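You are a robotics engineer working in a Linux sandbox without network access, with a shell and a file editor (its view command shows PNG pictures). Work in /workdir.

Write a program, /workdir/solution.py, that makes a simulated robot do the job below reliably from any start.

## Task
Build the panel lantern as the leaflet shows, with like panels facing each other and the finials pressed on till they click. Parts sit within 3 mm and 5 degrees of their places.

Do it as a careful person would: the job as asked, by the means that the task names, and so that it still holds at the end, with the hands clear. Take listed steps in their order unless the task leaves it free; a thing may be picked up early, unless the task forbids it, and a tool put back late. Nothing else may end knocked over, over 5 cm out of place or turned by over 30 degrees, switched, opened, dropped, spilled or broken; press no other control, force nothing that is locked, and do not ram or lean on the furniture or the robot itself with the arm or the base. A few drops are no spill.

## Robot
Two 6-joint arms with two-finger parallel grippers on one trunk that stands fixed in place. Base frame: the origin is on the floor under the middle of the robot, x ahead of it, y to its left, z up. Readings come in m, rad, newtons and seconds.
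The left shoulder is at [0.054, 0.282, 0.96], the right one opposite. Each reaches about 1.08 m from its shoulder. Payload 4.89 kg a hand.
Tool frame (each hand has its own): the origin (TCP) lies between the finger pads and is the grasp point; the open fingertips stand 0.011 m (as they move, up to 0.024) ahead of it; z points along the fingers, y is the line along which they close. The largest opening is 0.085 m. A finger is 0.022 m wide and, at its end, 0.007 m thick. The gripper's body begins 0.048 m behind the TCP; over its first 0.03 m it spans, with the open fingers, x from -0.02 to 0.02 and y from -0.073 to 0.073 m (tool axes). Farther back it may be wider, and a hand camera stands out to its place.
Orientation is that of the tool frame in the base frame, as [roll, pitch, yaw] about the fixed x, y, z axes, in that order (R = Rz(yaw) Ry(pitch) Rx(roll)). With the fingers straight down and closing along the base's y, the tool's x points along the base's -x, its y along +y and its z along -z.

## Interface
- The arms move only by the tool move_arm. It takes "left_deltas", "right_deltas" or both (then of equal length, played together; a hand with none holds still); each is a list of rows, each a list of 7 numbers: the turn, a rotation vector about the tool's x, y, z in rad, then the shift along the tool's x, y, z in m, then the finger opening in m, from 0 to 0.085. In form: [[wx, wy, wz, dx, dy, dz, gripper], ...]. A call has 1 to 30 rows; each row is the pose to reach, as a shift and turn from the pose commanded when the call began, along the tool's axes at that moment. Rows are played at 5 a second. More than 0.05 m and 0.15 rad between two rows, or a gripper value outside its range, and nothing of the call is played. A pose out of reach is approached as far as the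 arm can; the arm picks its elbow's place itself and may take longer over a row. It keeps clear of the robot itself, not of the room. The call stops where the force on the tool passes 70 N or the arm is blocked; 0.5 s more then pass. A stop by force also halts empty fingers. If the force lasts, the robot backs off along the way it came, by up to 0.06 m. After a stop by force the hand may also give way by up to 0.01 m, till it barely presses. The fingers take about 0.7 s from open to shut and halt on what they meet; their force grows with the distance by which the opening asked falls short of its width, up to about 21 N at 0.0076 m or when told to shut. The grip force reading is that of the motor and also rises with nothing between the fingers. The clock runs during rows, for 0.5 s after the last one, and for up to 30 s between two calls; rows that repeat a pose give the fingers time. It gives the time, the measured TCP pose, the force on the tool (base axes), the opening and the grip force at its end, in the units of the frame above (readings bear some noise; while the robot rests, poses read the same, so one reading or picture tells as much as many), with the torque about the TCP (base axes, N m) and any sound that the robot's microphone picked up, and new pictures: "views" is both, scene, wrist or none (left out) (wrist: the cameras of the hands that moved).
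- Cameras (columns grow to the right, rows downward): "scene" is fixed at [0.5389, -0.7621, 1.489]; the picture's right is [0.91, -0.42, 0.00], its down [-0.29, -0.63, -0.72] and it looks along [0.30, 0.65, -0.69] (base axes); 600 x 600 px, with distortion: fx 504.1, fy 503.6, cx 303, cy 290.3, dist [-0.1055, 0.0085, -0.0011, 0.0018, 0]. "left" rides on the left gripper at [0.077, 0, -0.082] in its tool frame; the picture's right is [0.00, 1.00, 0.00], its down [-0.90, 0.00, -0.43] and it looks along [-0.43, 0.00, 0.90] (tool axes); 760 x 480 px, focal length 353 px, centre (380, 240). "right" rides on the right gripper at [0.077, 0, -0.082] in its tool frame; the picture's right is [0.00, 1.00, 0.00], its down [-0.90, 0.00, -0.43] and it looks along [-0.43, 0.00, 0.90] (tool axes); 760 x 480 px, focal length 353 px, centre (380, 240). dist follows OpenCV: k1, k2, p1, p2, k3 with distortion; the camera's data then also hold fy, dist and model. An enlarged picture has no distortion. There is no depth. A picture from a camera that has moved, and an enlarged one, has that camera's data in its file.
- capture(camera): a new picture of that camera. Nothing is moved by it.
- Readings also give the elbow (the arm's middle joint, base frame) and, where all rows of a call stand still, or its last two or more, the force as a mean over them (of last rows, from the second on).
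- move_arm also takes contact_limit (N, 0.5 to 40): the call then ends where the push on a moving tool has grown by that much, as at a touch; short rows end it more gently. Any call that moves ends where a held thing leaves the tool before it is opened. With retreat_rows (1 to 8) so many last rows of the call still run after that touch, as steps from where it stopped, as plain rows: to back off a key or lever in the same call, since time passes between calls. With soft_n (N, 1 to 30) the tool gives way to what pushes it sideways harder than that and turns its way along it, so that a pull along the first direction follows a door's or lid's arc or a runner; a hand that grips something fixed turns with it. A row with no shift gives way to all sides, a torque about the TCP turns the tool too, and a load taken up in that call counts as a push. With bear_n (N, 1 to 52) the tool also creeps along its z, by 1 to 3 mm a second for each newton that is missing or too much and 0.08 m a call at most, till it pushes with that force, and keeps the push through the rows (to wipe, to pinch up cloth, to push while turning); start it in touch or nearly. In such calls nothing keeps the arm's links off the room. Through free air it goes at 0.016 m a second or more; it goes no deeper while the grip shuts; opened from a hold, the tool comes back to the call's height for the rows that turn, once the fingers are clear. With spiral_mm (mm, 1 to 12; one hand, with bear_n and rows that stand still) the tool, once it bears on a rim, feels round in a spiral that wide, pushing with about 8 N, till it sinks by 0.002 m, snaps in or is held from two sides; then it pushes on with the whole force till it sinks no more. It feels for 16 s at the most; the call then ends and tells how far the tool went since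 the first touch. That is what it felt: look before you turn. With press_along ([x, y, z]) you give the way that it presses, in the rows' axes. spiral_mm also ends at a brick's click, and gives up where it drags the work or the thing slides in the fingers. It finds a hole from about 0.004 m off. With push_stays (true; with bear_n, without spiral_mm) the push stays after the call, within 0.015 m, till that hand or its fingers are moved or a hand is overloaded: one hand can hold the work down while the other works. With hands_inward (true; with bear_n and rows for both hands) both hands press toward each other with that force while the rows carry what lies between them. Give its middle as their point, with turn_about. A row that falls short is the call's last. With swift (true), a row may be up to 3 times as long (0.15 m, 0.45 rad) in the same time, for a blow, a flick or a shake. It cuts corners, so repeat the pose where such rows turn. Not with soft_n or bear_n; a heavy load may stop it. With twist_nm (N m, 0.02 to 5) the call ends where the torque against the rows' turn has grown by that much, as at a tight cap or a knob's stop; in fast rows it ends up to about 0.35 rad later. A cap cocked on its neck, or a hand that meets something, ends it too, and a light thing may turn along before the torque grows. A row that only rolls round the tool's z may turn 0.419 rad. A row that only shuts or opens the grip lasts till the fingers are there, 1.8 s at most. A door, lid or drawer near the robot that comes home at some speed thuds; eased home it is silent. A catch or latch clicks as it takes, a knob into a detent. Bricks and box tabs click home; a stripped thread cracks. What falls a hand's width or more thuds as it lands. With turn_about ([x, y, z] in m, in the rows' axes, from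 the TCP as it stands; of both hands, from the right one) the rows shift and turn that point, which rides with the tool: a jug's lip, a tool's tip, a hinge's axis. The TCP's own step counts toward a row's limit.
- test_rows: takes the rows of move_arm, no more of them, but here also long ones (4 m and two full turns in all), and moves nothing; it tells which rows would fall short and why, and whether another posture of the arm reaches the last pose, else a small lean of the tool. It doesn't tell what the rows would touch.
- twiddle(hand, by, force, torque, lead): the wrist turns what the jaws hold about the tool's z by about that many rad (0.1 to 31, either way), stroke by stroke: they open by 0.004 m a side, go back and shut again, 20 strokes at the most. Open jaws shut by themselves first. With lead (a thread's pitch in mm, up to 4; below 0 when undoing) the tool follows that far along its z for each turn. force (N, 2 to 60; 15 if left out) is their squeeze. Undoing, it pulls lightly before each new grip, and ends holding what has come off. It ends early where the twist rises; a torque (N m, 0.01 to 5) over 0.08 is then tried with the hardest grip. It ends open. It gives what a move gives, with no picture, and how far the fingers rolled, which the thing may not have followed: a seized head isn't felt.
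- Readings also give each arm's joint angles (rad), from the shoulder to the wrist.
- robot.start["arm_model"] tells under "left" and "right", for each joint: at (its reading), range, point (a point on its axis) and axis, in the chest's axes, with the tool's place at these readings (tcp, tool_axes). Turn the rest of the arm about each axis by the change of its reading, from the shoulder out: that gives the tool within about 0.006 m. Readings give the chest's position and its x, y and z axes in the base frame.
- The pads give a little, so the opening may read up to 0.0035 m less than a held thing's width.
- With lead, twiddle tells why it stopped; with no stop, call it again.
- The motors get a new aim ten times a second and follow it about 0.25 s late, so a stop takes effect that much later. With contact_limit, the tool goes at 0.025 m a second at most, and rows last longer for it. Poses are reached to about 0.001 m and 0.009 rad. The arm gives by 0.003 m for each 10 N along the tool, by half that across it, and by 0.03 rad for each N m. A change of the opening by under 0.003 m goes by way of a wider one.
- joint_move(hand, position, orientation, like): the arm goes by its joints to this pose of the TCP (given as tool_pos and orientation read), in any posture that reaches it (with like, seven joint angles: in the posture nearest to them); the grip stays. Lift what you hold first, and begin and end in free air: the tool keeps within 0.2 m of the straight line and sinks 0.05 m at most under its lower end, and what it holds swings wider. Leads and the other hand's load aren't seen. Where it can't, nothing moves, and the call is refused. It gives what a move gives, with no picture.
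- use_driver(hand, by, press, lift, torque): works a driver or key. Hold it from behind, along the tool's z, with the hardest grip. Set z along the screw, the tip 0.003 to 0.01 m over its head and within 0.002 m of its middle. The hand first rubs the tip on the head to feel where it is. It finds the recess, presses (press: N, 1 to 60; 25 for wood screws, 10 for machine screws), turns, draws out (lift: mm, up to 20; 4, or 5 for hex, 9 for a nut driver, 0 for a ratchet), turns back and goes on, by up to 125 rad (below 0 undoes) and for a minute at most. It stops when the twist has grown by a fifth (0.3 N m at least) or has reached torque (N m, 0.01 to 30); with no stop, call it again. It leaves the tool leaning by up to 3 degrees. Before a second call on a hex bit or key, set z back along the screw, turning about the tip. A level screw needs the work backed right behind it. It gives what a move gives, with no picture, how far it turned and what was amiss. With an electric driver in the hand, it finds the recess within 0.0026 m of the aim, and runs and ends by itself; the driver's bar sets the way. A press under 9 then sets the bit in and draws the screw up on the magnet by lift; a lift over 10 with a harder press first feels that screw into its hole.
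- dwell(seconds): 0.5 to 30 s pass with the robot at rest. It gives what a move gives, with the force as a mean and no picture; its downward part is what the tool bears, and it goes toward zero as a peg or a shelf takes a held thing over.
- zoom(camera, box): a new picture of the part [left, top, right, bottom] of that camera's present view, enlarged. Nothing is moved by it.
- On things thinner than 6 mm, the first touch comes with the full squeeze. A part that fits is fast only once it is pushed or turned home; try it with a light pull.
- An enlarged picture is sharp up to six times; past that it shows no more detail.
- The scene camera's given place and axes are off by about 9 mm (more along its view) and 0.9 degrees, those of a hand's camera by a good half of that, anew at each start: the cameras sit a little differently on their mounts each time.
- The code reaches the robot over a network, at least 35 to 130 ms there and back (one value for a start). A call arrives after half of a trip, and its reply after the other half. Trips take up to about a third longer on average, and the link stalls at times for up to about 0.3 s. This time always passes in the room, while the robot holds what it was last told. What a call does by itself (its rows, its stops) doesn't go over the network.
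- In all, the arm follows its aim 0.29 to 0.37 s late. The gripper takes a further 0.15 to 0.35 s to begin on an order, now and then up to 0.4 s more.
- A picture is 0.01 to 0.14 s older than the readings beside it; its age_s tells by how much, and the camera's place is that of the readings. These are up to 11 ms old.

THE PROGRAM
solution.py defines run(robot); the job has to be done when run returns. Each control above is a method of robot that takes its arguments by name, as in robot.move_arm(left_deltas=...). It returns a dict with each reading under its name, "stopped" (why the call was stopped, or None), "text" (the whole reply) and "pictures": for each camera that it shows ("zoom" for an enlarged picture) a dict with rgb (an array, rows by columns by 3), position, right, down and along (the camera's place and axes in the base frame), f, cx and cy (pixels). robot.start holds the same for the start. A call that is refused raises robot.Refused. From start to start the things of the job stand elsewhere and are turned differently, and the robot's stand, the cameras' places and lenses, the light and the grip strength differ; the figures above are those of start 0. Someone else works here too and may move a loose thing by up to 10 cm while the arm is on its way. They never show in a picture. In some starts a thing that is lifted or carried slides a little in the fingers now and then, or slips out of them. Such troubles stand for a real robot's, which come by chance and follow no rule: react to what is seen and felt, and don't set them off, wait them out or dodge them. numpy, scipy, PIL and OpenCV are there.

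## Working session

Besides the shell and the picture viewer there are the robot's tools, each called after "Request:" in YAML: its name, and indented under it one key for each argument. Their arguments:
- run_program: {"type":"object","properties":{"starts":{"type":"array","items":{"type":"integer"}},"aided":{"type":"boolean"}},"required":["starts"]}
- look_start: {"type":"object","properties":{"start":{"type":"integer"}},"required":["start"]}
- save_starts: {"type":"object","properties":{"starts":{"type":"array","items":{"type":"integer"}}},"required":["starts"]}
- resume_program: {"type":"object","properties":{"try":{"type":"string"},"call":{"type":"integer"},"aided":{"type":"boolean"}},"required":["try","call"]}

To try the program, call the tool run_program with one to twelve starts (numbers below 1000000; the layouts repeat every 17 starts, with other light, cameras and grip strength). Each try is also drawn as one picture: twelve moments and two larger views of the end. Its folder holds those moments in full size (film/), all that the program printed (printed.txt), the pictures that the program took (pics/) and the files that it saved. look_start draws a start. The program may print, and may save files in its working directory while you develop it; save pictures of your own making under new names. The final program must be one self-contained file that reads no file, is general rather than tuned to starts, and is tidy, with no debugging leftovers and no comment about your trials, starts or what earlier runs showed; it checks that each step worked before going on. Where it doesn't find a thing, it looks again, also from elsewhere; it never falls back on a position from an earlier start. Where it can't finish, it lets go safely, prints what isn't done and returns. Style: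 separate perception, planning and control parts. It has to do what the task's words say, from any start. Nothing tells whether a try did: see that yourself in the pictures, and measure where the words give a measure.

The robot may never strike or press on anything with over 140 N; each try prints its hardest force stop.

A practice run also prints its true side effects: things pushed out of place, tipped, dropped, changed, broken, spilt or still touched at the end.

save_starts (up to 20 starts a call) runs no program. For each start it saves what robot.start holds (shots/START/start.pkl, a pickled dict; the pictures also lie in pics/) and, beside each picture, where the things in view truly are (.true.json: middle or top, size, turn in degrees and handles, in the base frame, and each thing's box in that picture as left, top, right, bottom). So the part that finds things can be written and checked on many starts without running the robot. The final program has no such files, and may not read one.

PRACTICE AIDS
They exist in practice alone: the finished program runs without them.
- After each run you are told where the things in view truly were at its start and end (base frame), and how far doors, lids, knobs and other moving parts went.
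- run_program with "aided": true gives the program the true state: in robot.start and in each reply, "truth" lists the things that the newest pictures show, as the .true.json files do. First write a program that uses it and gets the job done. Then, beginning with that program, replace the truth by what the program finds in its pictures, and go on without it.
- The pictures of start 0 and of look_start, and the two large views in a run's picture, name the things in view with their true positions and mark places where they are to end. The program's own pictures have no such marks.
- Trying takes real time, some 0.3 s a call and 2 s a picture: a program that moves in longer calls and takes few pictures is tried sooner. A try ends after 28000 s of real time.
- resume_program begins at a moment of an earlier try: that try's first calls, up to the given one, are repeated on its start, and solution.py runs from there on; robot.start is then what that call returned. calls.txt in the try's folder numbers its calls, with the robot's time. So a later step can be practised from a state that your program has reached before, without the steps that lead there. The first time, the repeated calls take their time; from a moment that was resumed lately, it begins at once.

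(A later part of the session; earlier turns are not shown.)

```bash
cd /workdir/work; cat src/g_job.py dev.py build.py rec.py st.py lg.sh t_r0.py t_plan.py
```

```text
# ======================================================================================
# The job
# ======================================================================================

LOOSE_PARTS = {DIFFUSER: 1, CHIMNEY: 1, CANDLE: 1, FINIAL: 4}  # large ones first: they hide small ones
OVERVIEWS = ((0.68, 0.27, 1.17), (0.6, 0.2, 1.3), (0.75, 0.5, 1.25))  # places of the left camera
CALIBRATION_VIEWS = ((-10, 0, 0.3), (35, 22, 0.27), (-30, 30, 0.4), (-75, 8, 0.29), (10, 35, 0.33), (-45, 5, 0.36))
TABLE_PATCHES = [(x, y) for x in (-0.15, 0.12) for y in (-0.42, -0.14, 0.14, 0.42)]
TRIES = 5


class Job:
    def __init__(self, robot):
        self.scene = Scene(shift(0.9, 0, 0.78))
        self.scene.unexplored = block((0.55, 1.5), (-1, 1), (0.5, 0.96))
        self.hands = Hands(robot, self.scene)

    def survey(self):
        """Finds the board, calibrates the cameras on it and finds all parts."""
        scene, views = self.scene, self.find_board()
        scene.unexplored = carried(join(block((-0.3, 0.3), (-0.7, 0.7), (TABLE_LEVEL, 0.065)),
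                                        block((0.2, 0.5), (-0.5, 0.5), (TABLE_LEVEL, 0.26))), scene.site)
        rack = [Part(shape, scene.site @ rest) for shape, rests in ((POST, POST_RESTS), (RED_PANEL, PANEL_RESTS)) for rest in rests]
        scene.parts += rack
        for plan in (CALIBRATION_VIEWS[:4], CALIBRATION_VIEWS[4:]):
            views += self.calibration_views(plan)
            poses = calibrate(views, scene.site, carried(join(*(part.boxes for part in rack)), np.linalg.inv(scene.site)))
            if poses:
                break
        else:
            raise Mishap('the base is not seen well enough')
        scene.site = scene.base.pose = poses[BASE]
        scene.parts = [scene.base, Part(CROWN, poses[CROWN]), *(Part(POST, scene.site @ rest) for rest in POST_RESTS)]
        scene.parts += [Part(shape, scene.site @ rest) for shape, rest in zip(rack_colours(views, scene), PANEL_RESTS)]
        scene.parts += filter(None, [find_leaflet(views, scene)])
        for shape, count in LOOSE_PARTS.items():
            find_parts(shape, count, spots(shape, views, scene)[:count + 2], views, scene)
        for shape, count in LOOSE_PARTS.items():
            self.search(shape, count, scene.site[:3, 3], views)
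        scene.unexplored = join()

    def find_board(self):
        axes = turn(EY, 8) @ FINGERS_DOWN
        views = []
        for x, y, z in OVERVIEWS:
            for side, arm in self.hands.arms.items():
                pose = moved(axes, (x, SIDES[side] * y - 0.05, z) - apply(axes, CAMERA_MOUNT[:3, 3]))
                if self.hands.travel(arm, pose):
                    views.append(self.hands.look(arm))
                    arm.camera.balance(views[-1].rgb)
            site = find_board(views[-2:])
            if site is not None:
                self.scene.site = self.scene.base.pose = site
                return views[-2:]
        raise Mishap('the board is not to be seen')

    def calibration_views(self, plan):
        views = []
        for side, arm in self.hands.arms.items():
            self.hands.park(self.hands.other(arm))
            for heading, tilt, distance in plan:
                axes = turn(UP, SIDES[side] * heading) @ turn(EY, -tilt) @ FINGERS_DOWN
                pose = moved(axes, apply(self.scene.site, -0.04 * EY) - apply(axes @ CAMERA_MOUNT, distance * UP))
                if self.hands.travel(arm, pose):
                    views.append(self.hands.look(arm))
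        return views

    def search(self, shape, count, near, views=()):
        """Looks over the table, from `near` outward, until so many loose parts of this shape are known."""
        scene, views, tried = self.scene, list(views), [np.full(3, np.inf)]
        patches = sorted(scene.floor(*np.transpose(TABLE_PATCHES)), key=lambda patch: np.linalg.norm(patch - near))
        for patch in [None] * bool(views) + [np.r_[near[:2], patches[0][2]]] * (not views) + patches:
            if len(scene.loose(shape)) >= count:
                break
            if patch is not None:
                views += self.hands.views_of(corners(box(patch, (0.2, 0.24, 0.02))), 0.32, 2, enlarged=False, steepness=0.75)
            for spot in spots(shape, views, scene)[:count + 1]:
                if len(scene.loose(shape)) < count and np.linalg.norm(tried - spot, axis=1).min() > 0.015:
                    tried.append(spot)
                    find_parts(shape, 1, [spot], self.close_views(shape, spot), scene)

    def close_views(self, shape, spot, subject=None):
        size = 1.3 * max(BULK[shape][1], shape.height)
        return self.hands.views_of(corners(box(spot + size / 2 * UP, np.full(3, size))), 0.2, 2, subject)

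    def inspect(self, part):
        """Takes a close look at a part. One that is no longer there is struck from the scene."""
        scene = self.scene
        floor = scene.floor(*apply(np.linalg.inv(scene.site), part.middle)[:2])
        if part.shape in BULK and part.points[:, 2].min() < floor[2] + 0.015:
            found = identify(part.shape, floor, self.close_views(part.shape, floor, part), scene.things(part))
            seen = found.score > SURE
            part.pose = found.pose if seen else part.pose
        else:
            seen = refit(part, self.hands.views_of(part.points, 0.25, 2, part), scene, 0.003, 4, frame(part.middle), 0.4)
        if not seen:
            scene.parts.remove(part)
        return bool(seen)

    def plan(self, part, places):
        obstacles = self.scene.obstacles(part)
        picks = plan_picks(part, obstacles)
        return next((transfers[0] for place in places if (transfers := plan_transfers(picks, place, obstacles))), None)

    def choose(self, seat):
        """The loose part that is best taken to the seat. One that is nearly in it comes first."""
        parts = sorted(self.scene.loose(seat.shape), key=lambda part: seat.misfit(part)[0])
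        if len(parts) == 1 or seat.misfit(parts[0])[0] < 0.05:
            return parts[0]
        transfers = [transfer for part in parts if (transfer := self.plan(part, [seat]))]
        return min(transfers, key=lambda t: t.cost + seat.misfit(t.part)[0]).part if transfers else parts[0]

    def carry_out(self, transfer):
        """Moves a part to its place and looks at it there. After a mishap the hand is left empty and clear."""
        hands, part = self.hands, transfer.part
        arm, opening, origin = hands.arms[transfer.side], HANDLING[part.shape].opening, None
        try:
            origin = hands.pick(transfer)
            hands.insert(transfer)
            hands.release(arm, opening)
        except Mishap:
            if origin and arm.load and arm.width > 0.5 * HANDLING[part.shape].width:
                with contextlib.suppress(Mishap):
                    hands.insert(replace(transfer, place=origin, place_turn=np.eye(4), style=(0, 0)))
            hands.release(arm, opening)
            self.inspect(part)
            raise
        part.pose = transfer.place.home @ transfer.place_turn
        views = [hands.look(each, part.points) for each in hands.arms.values()]
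        for support in transfer.place.supports[:1]:
            refit(support, views, self.scene, *PLAY[support.shape], least=0.35)
        if not refit(part, views, self.scene, (0.0015, 0.0015, 0.003), 2, frame(part.middle), 0.45) and not self.inspect(part):
            raise Mishap(f'the {part.shape.name} is not where it was set down')

    def set_aside(self, part):
        transfer = self.plan(part, free_spots(self.scene, part))
        if transfer:
            self.carry_out(transfer)
        return transfer is not None

    def clear_the_way(self):
        """Fetches the finials that the finished lantern would put out of reach."""
        for part in self.scene.loose(FINIAL):
            picks = plan_picks(part, join(self.scene.obstacles(part), finished_lantern(self.scene)))
            if min((pick.cost for pick in picks), default=np.inf) > 2.5 and self.inspect(part):
                self.set_aside(part)

    def install(self, shape, number):
        """Makes one try at a step of the leaflet, or at what has to be done before it."""
        scene, seat = self.scene, Seat(self.scene, shape, number)
        if not scene.loose(shape) and shape in BULK:
            self.search(shape, 1, scene.site[:3, 3])
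        if not scene.loose(shape):
            raise Mishap(f'no {shape.name} is to be found')
        part = self.choose(seat)
        if shape in BULK and not self.inspect(part):
            self.search(shape, len(scene.loose(shape)) + 1, part.middle)
            raise Mishap(f'the {shape.name} is not where it was')
        transfer = self.plan(part, [seat])
        if not transfer:
            neighbours = [other for kind in LOOSE_PARTS for other in scene.loose(kind)
                          if np.linalg.norm(other.middle - part.middle) < 0.15]
            any(self.set_aside(other) for other in sorted(neighbours, key=lambda p: np.linalg.norm(p.middle - part.middle)))
            raise Mishap(f'the {shape.name} cannot be taken straight to its place')
        self.carry_out(transfer)
        distance, tilt = seat.misfit(part)
        if distance > 0.0025 or tilt > 3.5:
            raise Mishap(f'the {shape.name} sits {1000 * distance:.1f} mm and {tilt:.1f} degrees off')
        scene.built[shape, number] = part

    def build(self):
        self.survey()
        with contextlib.suppress(Mishap):
            self.clear_the_way()
        for shape, number in BUILD_ORDER:
            for _ in range(TRIES):
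                try:
                    self.install(shape, number)
                    break
                except Mishap as mishap:
                    print(f'{shape.name}: {mishap}')
            else:
                raise Mishap(f'the {shape.name} could not be fitted')


def run(robot):
    job = Job(robot)
    try:
        job.build()
    except Mishap as mishap:
        print(f'Giving up: {mishap}.')
    for arm in job.hands.arms.values():
        with contextlib.suppress(Mishap):
            job.hands.park(arm)
    missing = [shape.name for shape, number in BUILD_ORDER if (shape, number) not in job.scene.built]
    print(f'Not done: {", ".join(missing)}.' if missing else 'The lantern is built.')
# ---- development wrapper (not part of the final program) ----
import pickle as _pk, time as _tm, traceback as _tb, os as _os, resource as _rs
np.set_printoptions(suppress=True,precision=1,linewidth=220)
_L=open('log.txt','w',buffering=1); _D={'views':[],'fits':[],'truth':[]}; _S={'t':0,'depth':0,'n':0,'job':None,'truth':[],'tag':''}
def _log(*a): print('%6.1f'%_S['t'],' '*_S['depth'],*a,file=_L)
def _rel(p):
    j=_S['job']; return (np.asarray(p)-(j.scene.site[:3,3] if j else 0))*1000
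class _Robot:
    def __init__(s,r): s.r=r; s.start=r.start; s.Refused=r.Refused
    def move_arm(s,**k):
        r=s.r.move_arm(**k); _S['t']=r['t']; _S['n']+=1; _S['last']=(k,r); return r
    def zoom(s,**k):
        r=s.r.zoom(**k); _S['n']+=1; _S['truth']=r.get('truth') or []; _D['truth'].append(_S['truth']); return r
_play=Arm.play
def _p(self,poses,**o):
    try: return _play(self,poses,**o)
    finally:
        k,r=_S['last']; d=difference(poses[-1],self.pose)
        _log('#%d'%_S['n'],self.side[0],'%d rows'%len(poses),_rel(self.pose[:3,3]),'e',(self.pose-poses[-1])[:3,3]*1000,'%.2f'%np.degrees(np.linalg.norm(d[3:])),'F',np.array(r[self.side+'_wrist_force']),'w%.1f'%(self.width*1000),'sl%.0f'%(1000*joints_for(self.side,self.pose)[1]),o or '',('load',_rel(self.load.pose[:3,3])) if self.load else '',(r['stopped'] or '').replace('the force on the tool changed by as much as was asked','touch')[:160],*[l for l in r['text'].split('\n') if not l.startswith(('left','right','chest','t:','stopped'))])
Arm.play=_p
_look=Arm.look
def _lk(self,points,rb):
    v=_look(self,points,rb); v.id=len(_D['views']); _os.makedirs('v',exist_ok=True); cv2.imwrite('v/%03d.png'%v.id,v.rgb[:,:,::-1],[cv2.IMWRITE_PNG_COMPRESSION,1])
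    _D['views'].append(dict(side=self.side,given_pose=v.given_pose,focal=v.focal,centre=v.centre,robot_boxes=v.robot_boxes,tag=_S['tag'],t=_S['t']))
    _log('view',v.id,self.side[0],'f%.0f'%v.focal,'eye',_rel(v.eye)); return v
Arm.look=_lk
_fit=fit
def fit(shape,guess,views,obstacles,metres,degrees,pivot=None):
    f=_fit(shape,guess,views,obstacles,metres,degrees,pivot)
    who=_tb.extract_stack(limit=3); who=who[-2].name if who[-2].name!='refit' else who[-3].name
    if who not in('calibrate','identify'):
        a,b=Part(shape,guess),Part(shape,f.pose); tr=_near(b)
        _log('fit',len(_D['fits']),shape.name,[v.id for v in views],'%.2f/%d'%(f.score,f.count),'mid',_rel(b.middle),'d0',(f.pose-guess)[:3,3]*1000,'dR',np.degrees(guess[:3,:3]@difference(guess,f.pose)[3:]),'tilt%.1f'%angle_between(f.pose[:3,2],UP),tr)
    _D['fits'].append(dict(shape=shape.name,guess=guess,views=[v.id for v in views],obstacles=obstacles.astype(np.float32),metres=metres,degrees=degrees,pivot=pivot,pose=f.pose,score=f.score,who=who,tag=_S['tag']))
    return f
def _near(b):
    T=[t for t in _S['truth'] if b.shape.name.split()[-1] in t['name']]
    if not T: return ''
    t=min(T,key=lambda t:np.linalg.norm(t['centre']-b.middle)); return 'TRUE-fit %s t%s'%((t['centre']-b.middle)*1000,t.get('tilt'))
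def _desc(x):
    if isinstance(x,Part): return '%s@%s t%.0f'%(x.shape.name,_rel(x.middle).round(),angle_between(x.pose[:3,2],UP))
    if isinstance(x,Shape): return x.name
    if isinstance(x,Arm): return x.side
    if isinstance(x,Transfer): return '%s %s t%.0f%s c%.1f %s'%(_desc(x.part),x.side,angle_between(x.grip[:3,2],-UP),'^' if x.grip[2,0]>0.01 else '',x.cost,x.style)
    if isinstance(x,Search): return str(x.offset*1000)
    if isinstance(x,Fit): return 'Fit %.2f %s'%(x.score,None if x.pose is None else _rel(x.pose[:3,3]))
    if isinstance(x,(bool,int,float,np.bool_)): return str(x)
    if isinstance(x,list) and x and isinstance(x[0],Part): return ', '.join(map(_desc,x))
    return ''
def _wrap(f,name):
    def g(*a,**k):
        if name=='install': _S['tag']='%s%d'%(a[1].name,a[2])
        _log('>',name,*filter(None,map(_desc,a))); _S['depth']+=1
        try: r=f(*a,**k)
        except Exception as e: _S['depth']-=1; _log('!',name,repr(e)); raise
        _S['depth']-=1
        if _desc(r): _log('<',name,_desc(r))
        return r
    return g
for _c,_ns in ((Job,'survey search inspect carry_out set_aside clear_the_way install'),(Hands,'park pick confirm measure insert plunge send_home release')):
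    for _n in _ns.split():
        if hasattr(_c,_n): setattr(_c,_n,_wrap(getattr(_c,_n),_n))
identify=_wrap(identify,'identify'); find_parts=_wrap(find_parts,'find_parts')
_init=Job.__init__
def _ji(s,r): _S['job']=s; _init(s,r)
Job.__init__=_ji
_run=run
def run(robot):
    try: _run(_Robot(robot))
    except Exception: _log(_tb.format_exc()); print(_tb.format_exc()[-600:])
    finally:
        j=_S['job']; _D['cams']={k:(a.camera.gain,a.camera.error,a.camera.offset) for k,a in j.hands.arms.items()}; _D['site']=j.scene.site
        _D['parts']=[(p.shape.name,p.pose) for p in j.scene.parts]
        _pk.dump(_D,open('dev.pkl','wb')); m='t %.0f s, cpu %.0f s, %d views, %d calls, %d MB'%(_S['t'],_tm.process_time(),len(_D['views']),_S['n'],_rs.getrusage(0).ru_maxrss/1024); _log(m); print(m)
import glob,sys
src=''.join(open(f).read() for f in sorted(glob.glob('/workdir/work/src/[a-y]*.py'))).rstrip()+'\n'
open('/workdir/work/sol.py','w').write(src)
if len(sys.argv)>1:
    for extra in sys.argv[2:]: src+='\n\n'+open(extra).read()
    open('/workdir/solution.py','w').write(src)
import pickle,cv2,numpy as np,glob
import sol as S, viz
from mont import mont
np.set_printoptions(precision=1,suppress=True,linewidth=200)
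SH={s.name:s for s in (S.BASE,S.CROWN,S.POST,S.LEAFLET,S.CANDLE,S.CHIMNEY,S.DIFFUSER,S.FINIAL,S.BLUE_PANEL,S.RED_PANEL)}
class Rec:
    def __init__(s,name):
        s.name=name; s.dir='/workdir/runs/'+name; s.D=pickle.load(open(s.dir+'/dev.pkl','rb')); s.cams={}
        for k,(g,e,o) in s.D['cams'].items():
            c=S.Camera(); c.gain,c.error,c.offset=g,e,o; s.cams[k]=c
        s.fits=s.D['fits']; s.site=s.D['site']
    def view(s,i):
        d=s.D['views'][i]; v=S.View.__new__(S.View); v.rgb=np.ascontiguousarray(cv2.imread(f'{s.dir}/v/{i:03d}.png')[:,:,::-1])
        v.camera=s.cams[d['side']]; v.robot_boxes=d['robot_boxes']; v.given_pose=d['given_pose']; v.focal=d['focal']; v.centre=d['centre']; v.id=i; v.side=d['side']; return v
    def args(s,k):
        f=s.fits[k]; return SH[f['shape']],f['guess'],[s.view(i) for i in f['views']],f['obstacles'].astype(float),f['metres'],f['degrees'],f['pivot']
    def truth(s,k,pose=None):
        f=s.fits[k]; p=S.Part(SH[f['shape']],f['pose'] if pose is None else pose)
        T=[t for i in f['views'] for t in s.D['truth'][i] if f['shape'].split()[-1] in t['name']]
        if not T: return None,None
        t=min(T,key=lambda t:np.linalg.norm(t['centre']-p.middle)); return (t['centre']-p.middle)*1000,t
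    def show(s,k,pose=None,full=True,size=420):
        sh,g,views,ob,*_=s.args(k); pose=s.fits[k]['pose'] if pose is None else pose; ims=[]
        for v in views:
            if full:
                im=viz.image(v); viz.support(im,v,sh,pose,ob)
            else: im=viz.panel(v,[S.Part(sh,pose)],ob,size)
            cv2.putText(im,f'{s.name} f{k} v{v.id}',(5,15),0,0.5,(0,0,255),1); ims.append(im)
        return ims
def runs(pat): return [Rec(d.split('/')[-1]) for d in sorted(glob.glob('/workdir/runs/'+pat)) if glob.glob(d+'/dev.pkl')]
import sys,re,glob,collections
tot=collections.defaultdict(lambda:[0,0])
for d in sorted(glob.glob(f'/workdir/runs/{sys.argv[1]}_start*'),key=lambda s:int(s.split('start')[1])):
    L=open(d+'/log.txt').read().split('\n'); out=[]
    for l in L:
        m=re.search(r'> install (\w+)',l)
        if m: out.append(' '+m.group(1)[:2]+':'); cur=m.group(1)
        if not out: continue
        m=re.search(r'> carry_out .* (left|right) t(\S+)',l)
        if m: out.append(m.group(1)[0].upper()+m.group(2))
        if '< plunge True' in l: out.append('+'); tot[cur][0]+=1
        if '< plunge False' in l: out.append('-'); tot[cur][1]+=1
        if '! install' in l: out.append('!')
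    print(d.split('start')[1],''.join(out))
print(dict(tot))
#!/bin/bash
# lg.sh run from-regex to-regex|count
f=/workdir/runs/$1/log.txt
n=$(grep -n -m${4:-1} -- "$2" $f | tail -1 | cut -d: -f1)
tail -n +$n $f | head -${3:-60} | sed "s/{'contact_limit': /L/; s/('load', array(/ld/; s/the force on the tool changed.*push on/touch/; s/the force on the tool changed[^.]*/touch/; s/; the commanded pose now.*//; s/stopped in row/row/; s/ (\(left\|right\) hand)//; s/  */ /g; s/\[ /[/g" | cut -c1-${W:-170}
from rec import *
from sol import *
def scene(r):
    sc=Scene(r.site); sc.parts=[sc.base]+[Part(SH[n],p) for n,p in r.D['parts'] if n!='base']; return sc
if __name__=='__main__':
    r=Rec('019_start0'); sc=scene(r); print([(p.shape.name,((p.middle-sc.site[:3,3])*1000).round()) for p in sc.parts if p.shape is LEAFLET])
    part=min(sc.loose(POST),key=lambda p:abs(p.middle[0]-sc.site[0,3]+0.085)); seat=Seat(sc,POST,0); ob=sc.obstacles(part)
    T=plan_transfers(plan_picks(part,ob),seat,ob); t=T[0]; print([(x.side,round(x.cost,2),round(angle_between(x.grip[:3,2],-UP))) for x in T[:6]])
    rigid=join(hand_boxes(0.018),finger_boxes(0.018),carried(POST.boxes,np.linalg.inv(t.grip)))
    a=moved(t.pick,0.03*UP); b=t.track[0]@t.grip
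    print(joints_for('left',np.array([a,b])), clearance(arm_boxes('left',np.array([a,b]),rigid),ob))
    print(plan_route('left',a,b,rigid,ob))
    for up,far in ((0.04, 0), (0.08, 0.015), (0.13, 0.01), (0.13, 0.05), (0.2, 0.08), (0.06, 0.08), (0.16, 0.2)):
        back = unit((SHOULDER_POINT - b[:3, 3]) * [1, 1, 0]); v=moved(b,up*UP+far*back); P,Lk=swing('left',b,v,np.linspace(0,1,9))
        print(up,far,joints_for('left',v)[1].round(3),1000*clearance(np.concatenate([Lk,carried(rigid,P)],1),ob))
    r=Rec('019_start8'); sc=scene(r); sc.parts=[p for p in sc.parts if p.shape in (BASE,LEAFLET) or (p.shape is FINIAL and p.middle[2]<0.8)]; part=sc.parts[-1]; print(part.middle)
    ob=sc.obstacles(part); P=plan_picks(part,ob); print([(x.side,round(x.cost,2),round(angle_between(x.grip[:3,2],-UP))) for x in P])
import sys,time,numpy as np
sys.path.insert(0,'/workdir/work')
import sol as S
from layouts import layout
np.set_printoptions(suppress=True,precision=3,linewidth=200)
LEAF={0:(177,-142,6),1:(207,-100,3),2:(198,73,1),4:(176,-105,-18),6:(198,-30,-19),7:(203,-83,3),8:(191,-85,2),9:(157,-28,-12),10:(191,-78,13),12:(209,9,0),15:(170,21,14),16:(184,8,9)}
def mkscene(s):
    B,th=layout(s); sc=S.Scene(S.frame(B)); site=sc.site; l=LEAF.get(s%17,(190,0,0))
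    sc.parts+=[S.Part(S.CROWN,site@S.CROWN_REST),S.Part(S.LEAFLET,site@S.shift(l[0]/1000,l[1]/1000,S.TABLE_LEVEL)@S.turn(S.UP,l[2]))]+[S.Part(S.POST,site@X) for X in S.POST_RESTS]+[S.Part(sh,site@X) for sh,X in zip((S.RED_PANEL,)*2+(S.BLUE_PANEL,)*2,S.PANEL_RESTS)]
    for t in th:
        sh={'candle':S.CANDLE,'chimney':S.CHIMNEY,'diffuser':S.DIFFUSER,'finial':S.FINIAL}[t['name'].split()[-1]]
        R=S.turn(S.UP,t['yaw'])@S.turn(S.EY,t['tilt']) if t['tilt']>60 else S.turn(S.EY,-t['tilt'])@S.turn(S.UP,t['yaw'])
        sc.parts.append(S.Part(sh,S.frame(t['centre'])@R@S.shift(z=-sh.height/2)))
    return sc
if __name__=='__main__':
  for s in map(int,sys.argv[1:]):
    sc=mkscene(s); t0=time.time(); print(s,end=': ')
    for shape,k in S.BUILD_ORDER:
        seat=S.Seat(sc,shape,k); how=S.HANDLING[shape]; T=[]
        for part in sorted(sc.loose(shape),key=lambda p:p.pose[0,3] if shape is not S.FINIAL else np.linalg.norm(p.middle-seat.home[:3,3])):
            ob=sc.obstacles(part); op=S.plan_picks(part,ob); T=S.plan_transfers(op,seat,ob)
            if T: break
        if T:
            t=T[0]; rigid=S.join(S.hand_boxes(how.width),S.finger_boxes(how.width),S.carried(shape.boxes,np.linalg.inv(t.grip)))
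            r=S.plan_route(t.side,S.moved(t.pick,S.lift_height(part,ob)*S.UP),t.track[0]@t.grip,rigid,ob)
            print('%s%d %s%d%s %.1f%s%s|'%(shape.name[:2],k,t.side[0],round(S.angle_between(t.grip[:3,2],-S.UP)),'^' if t.grip[2,0]>0.01 else '',t.cost,' %s'%(t.style,) if t.style[0] else '','' if r else ' NOROUTE'),end='')
        else: print(shape.name[:3],k,'NOPLAN(%s)|'%','.join({p.side for p in op}),end='')
        part.pose=seat.home; sc.built[shape,k]=part
    print('%.0fs'%(time.time()-t0),flush=True)
```

```bash
cd /workdir/work; grep -ho "heard.*" ../runs/01[6-9]*/log.txt | sort | uniq -c; cat t_sl.py; grep -h "measured one" ../runs/019*/log.txt | cut -c1-330 | head -3; python3 st.py 019; grep -h "heard" ../runs/019_start3/log.txt | sed "s/the force on the tool changed.*push on/touch/; s/; the commanded.*heard/ heard/" | cut -c1-220
```

```text
      2 heard: pop
     40 heard: snap
import sys,collections,time
from rec import *
R=runs(sys.argv[1]+'_*'); out=[]
for r in R:
    last=None
    for k,f in enumerate(r.fits):
        if f['who']=='confirm': last='pick'
        if f['who']=='measure' and f['pivot'] is not None and f['shape']!='base' and last=='pick':
            last=None
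            sh,g,views,ob,m,d,piv=r.args(k); t0=time.process_time()
            y=piv[:3,1]; down=S.unit(-S.UP+y*y[2])
            F=[S.fit(sh,g,views,ob,(0.0013,0.0005,0.0013),(0.7,1.5,1),piv)]
            F+=[S.fit(sh,S.moved(g,s*down),views,ob,(0.003,0.0005,0.003),(0.7,4,1),piv) for s in (0.002,0.009,0.016,0.023)]
            e=[r.truth(k,x.pose)[0] for x in F]
            if e[0] is None: continue
            b=1+int(np.argmax([x.score for x in F[1:]])); gain=F[b].score-F[0].score; dist=np.linalg.norm((F[b].pose-F[0].pose)[:3,3])*1000
            out.append((sh.name,gain,dist,e[0],e[b]))
            if (gain>0.0 and dist>1.5) or np.linalg.norm(e[0]-[0,0,1.3])>3.5: print(r.name,k,sh.name,' '.join('%.2f/%d'%(x.score,x.count) for x in F),'gain %.3f dist %.1f'%(gain,dist),e[0],e[b],'%.1fs'%(time.process_time()-t0))
for n in sorted({o[0] for o in out}):
    a=np.array([o[3] for o in out if o[0]==n and abs(o[3][2])<4]); print(n,len(a),a.mean(0),a.std(0).round(2))
 724.4     #324 r 18 rows [ -28.  -300.5   95.3] e [ -21.3 -298.6  -92.6] 8.42 F [-0.2 -1.3 -0.5] w0.1 sl237  ('load', array([ -22. , -297.8,   57.4])) stopped in row 8 (right hand): the held thing left the tool; the commanded pose is now the measured one
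0  ca:! ca:R30+ ch:R30+ po:L55+! po:L55+! po:L55+! po:L55+! po:L55+!
1  ca:L30+ ch:R30-+ po:L40----+ po:L25--+ po:L25+ po:L25+ bl:L65+ bl:L30+ re:R15+ re:L15+ cr:R30+ di:R30! di:R30! di:R30+ fi:R30+ fi:L30+ fi:R30+ fi:L30+
2  ca:R30+ ch:R30+ po:L40+ po:L25+ po:L25-+ po:L25-+ bl:L55+ bl:L30+ re:R15----+ re:L15+ cr:R30+ di:R30+ fi:R30+ fi:L30+ fi:L30+ fi:R30-+
3  ca:L30+ ch:R30+ po:L40-+ po:L25+ po:L25-+ po:L25-+ bl:L55+ bl:L15+ re:L30+ re:L15+ cr:R30+ di:R30-+ fi:L30+ fi:L30+ fi:R30+ fi:L30+
6  ca:R30+ ch:R30--+ po:L40+ po:L25+ po:L25+ po:L25-+ bl:L65+ bl:L30+ re:R15+ re:L15+ cr:R30-+ di:R30------+ fi:R30+ fi:L30+ fi:R15+ fi:R30--+
7  ca:L30+ ch:R30+ po:L40+ po:L25+ po:L25-+ po:L25------+ bl:L55------+ bl:L30------------------+! bl:L30+ re:R15+ re:L15+ cr:R30+ di:R30+ fi:R30+ fi:L30+ fi:L30+ fi:R45^+
8  ca:L30+ ch:L30+ po:L25+ po:L25+ po:L25+ po:L25+ bl:L45+ bl:L15+ re:L30+ re:L15+ cr:R30+ di:R30+ fi:L30+ fi:R45-----+ fi:R30+ fi:! fi:! fi:! fi:! fi:!
9  ca:L30+ ch:R30+ po:R25+ po:L40+ po:L40+ po:L25-+ bl:R45^-----+ bl:L30-+ re:R15+ re:L30+ cr:R30+ di:R30+ fi:R30+ fi:R30+ fi:R30+ fi:R60^+
10  ca:R30--+ ch:R30-+ po:L40-+ po:L25-+ po:L25+ po:L25--+ bl:L55+ bl:L30+ re:R15-+ re:L15--+ cr:R30+ di:R30+ fi:R30+ fi:L30+ fi:R30-+ fi:! fi:R30+
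12  ca:R30+ ch:R45+ po:L40+ po:L25+ po:L25------------------------------------! po:L25! po:L25! po:L25! po:L25!
13  ca:R30+ ch:R30+ po:R40-+ po:L40+ po:L25+ po:L25-+ bl:R55-+ bl:L30+! bl:R15------------------! bl:! bl:! bl:!
16  ca:L30+ ch:R30+ po:L25+ po:L25+ po:L25------------------+! po:L25--------+ po:L25+ bl:L45-+ bl:L15+ re:L30+ re:L15------+ cr:R30+ di:R30+ fi:L30--+ fi:L30---+ fi:R15+ fi:L30+
{'candle': [12, 2], 'chimney': [12, 4], 'post': [48, 88], 'blue': [21, 50], 'red': [18, 13], 'crown': [9, 1], 'diffuser': [9, 7], 'finial': [35, 14]}
 699.0       #295 l 8 rows [ 53.7 -55.1 159.7] e [0.7 0.4 4.8] 0.29 F [ 0.5  0.7 -2.3] w19.4 sl63 {'contact_limit': 3} ('load', array([ 58.8, -57.8, 131.1])) stopped in row 7 (left hand): touch heard: snap
 754.8       #318 l 8 rows [ 52.9  58.  158.3] e [-0.   0.6  5.5] 0.46 F [0.2 0.6 0.6] w20.0 sl102 {'contact_limit': 3} ('load', array([ 58.3,  58.6, 131.4])) stopped in row 5 (left hand): touch heard: snap
 756.9       #319 l 12 rows [ 52.3  57.9 159. ] e [-0.6  0.5 12.2] 0.47 F [0.7 0.1 1.4] w20.0 sl103 {'contact_limit': 6.0} ('load', array([ 57.7,  58.4, 132.2])) stopped in row 7 (left hand): touch heard: pop
 810.5       #342 r 8 rows [-62.1 -62.8 157.9] e [ 0.4 -0.6  4.5] 0.43 F [ 0.7 -1.4 -0.2] w19.8 sl181 {'contact_limit': 3} ('load', array([-58. , -59. , 130.6])) stopped in row 7 (right hand): touch heard: snap
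 874.7       #368 l 8 rows [-60.8  60.2 158.4] e [ 0.2 -0.2  4.5] 0.58 F [ 0.2 -1.5  0.9] w19.9 sl194 {'contact_limit': 3} ('load', array([-57.8,  58.1, 130.6])) stopped in row 7 (left hand): touch heard: snap
```

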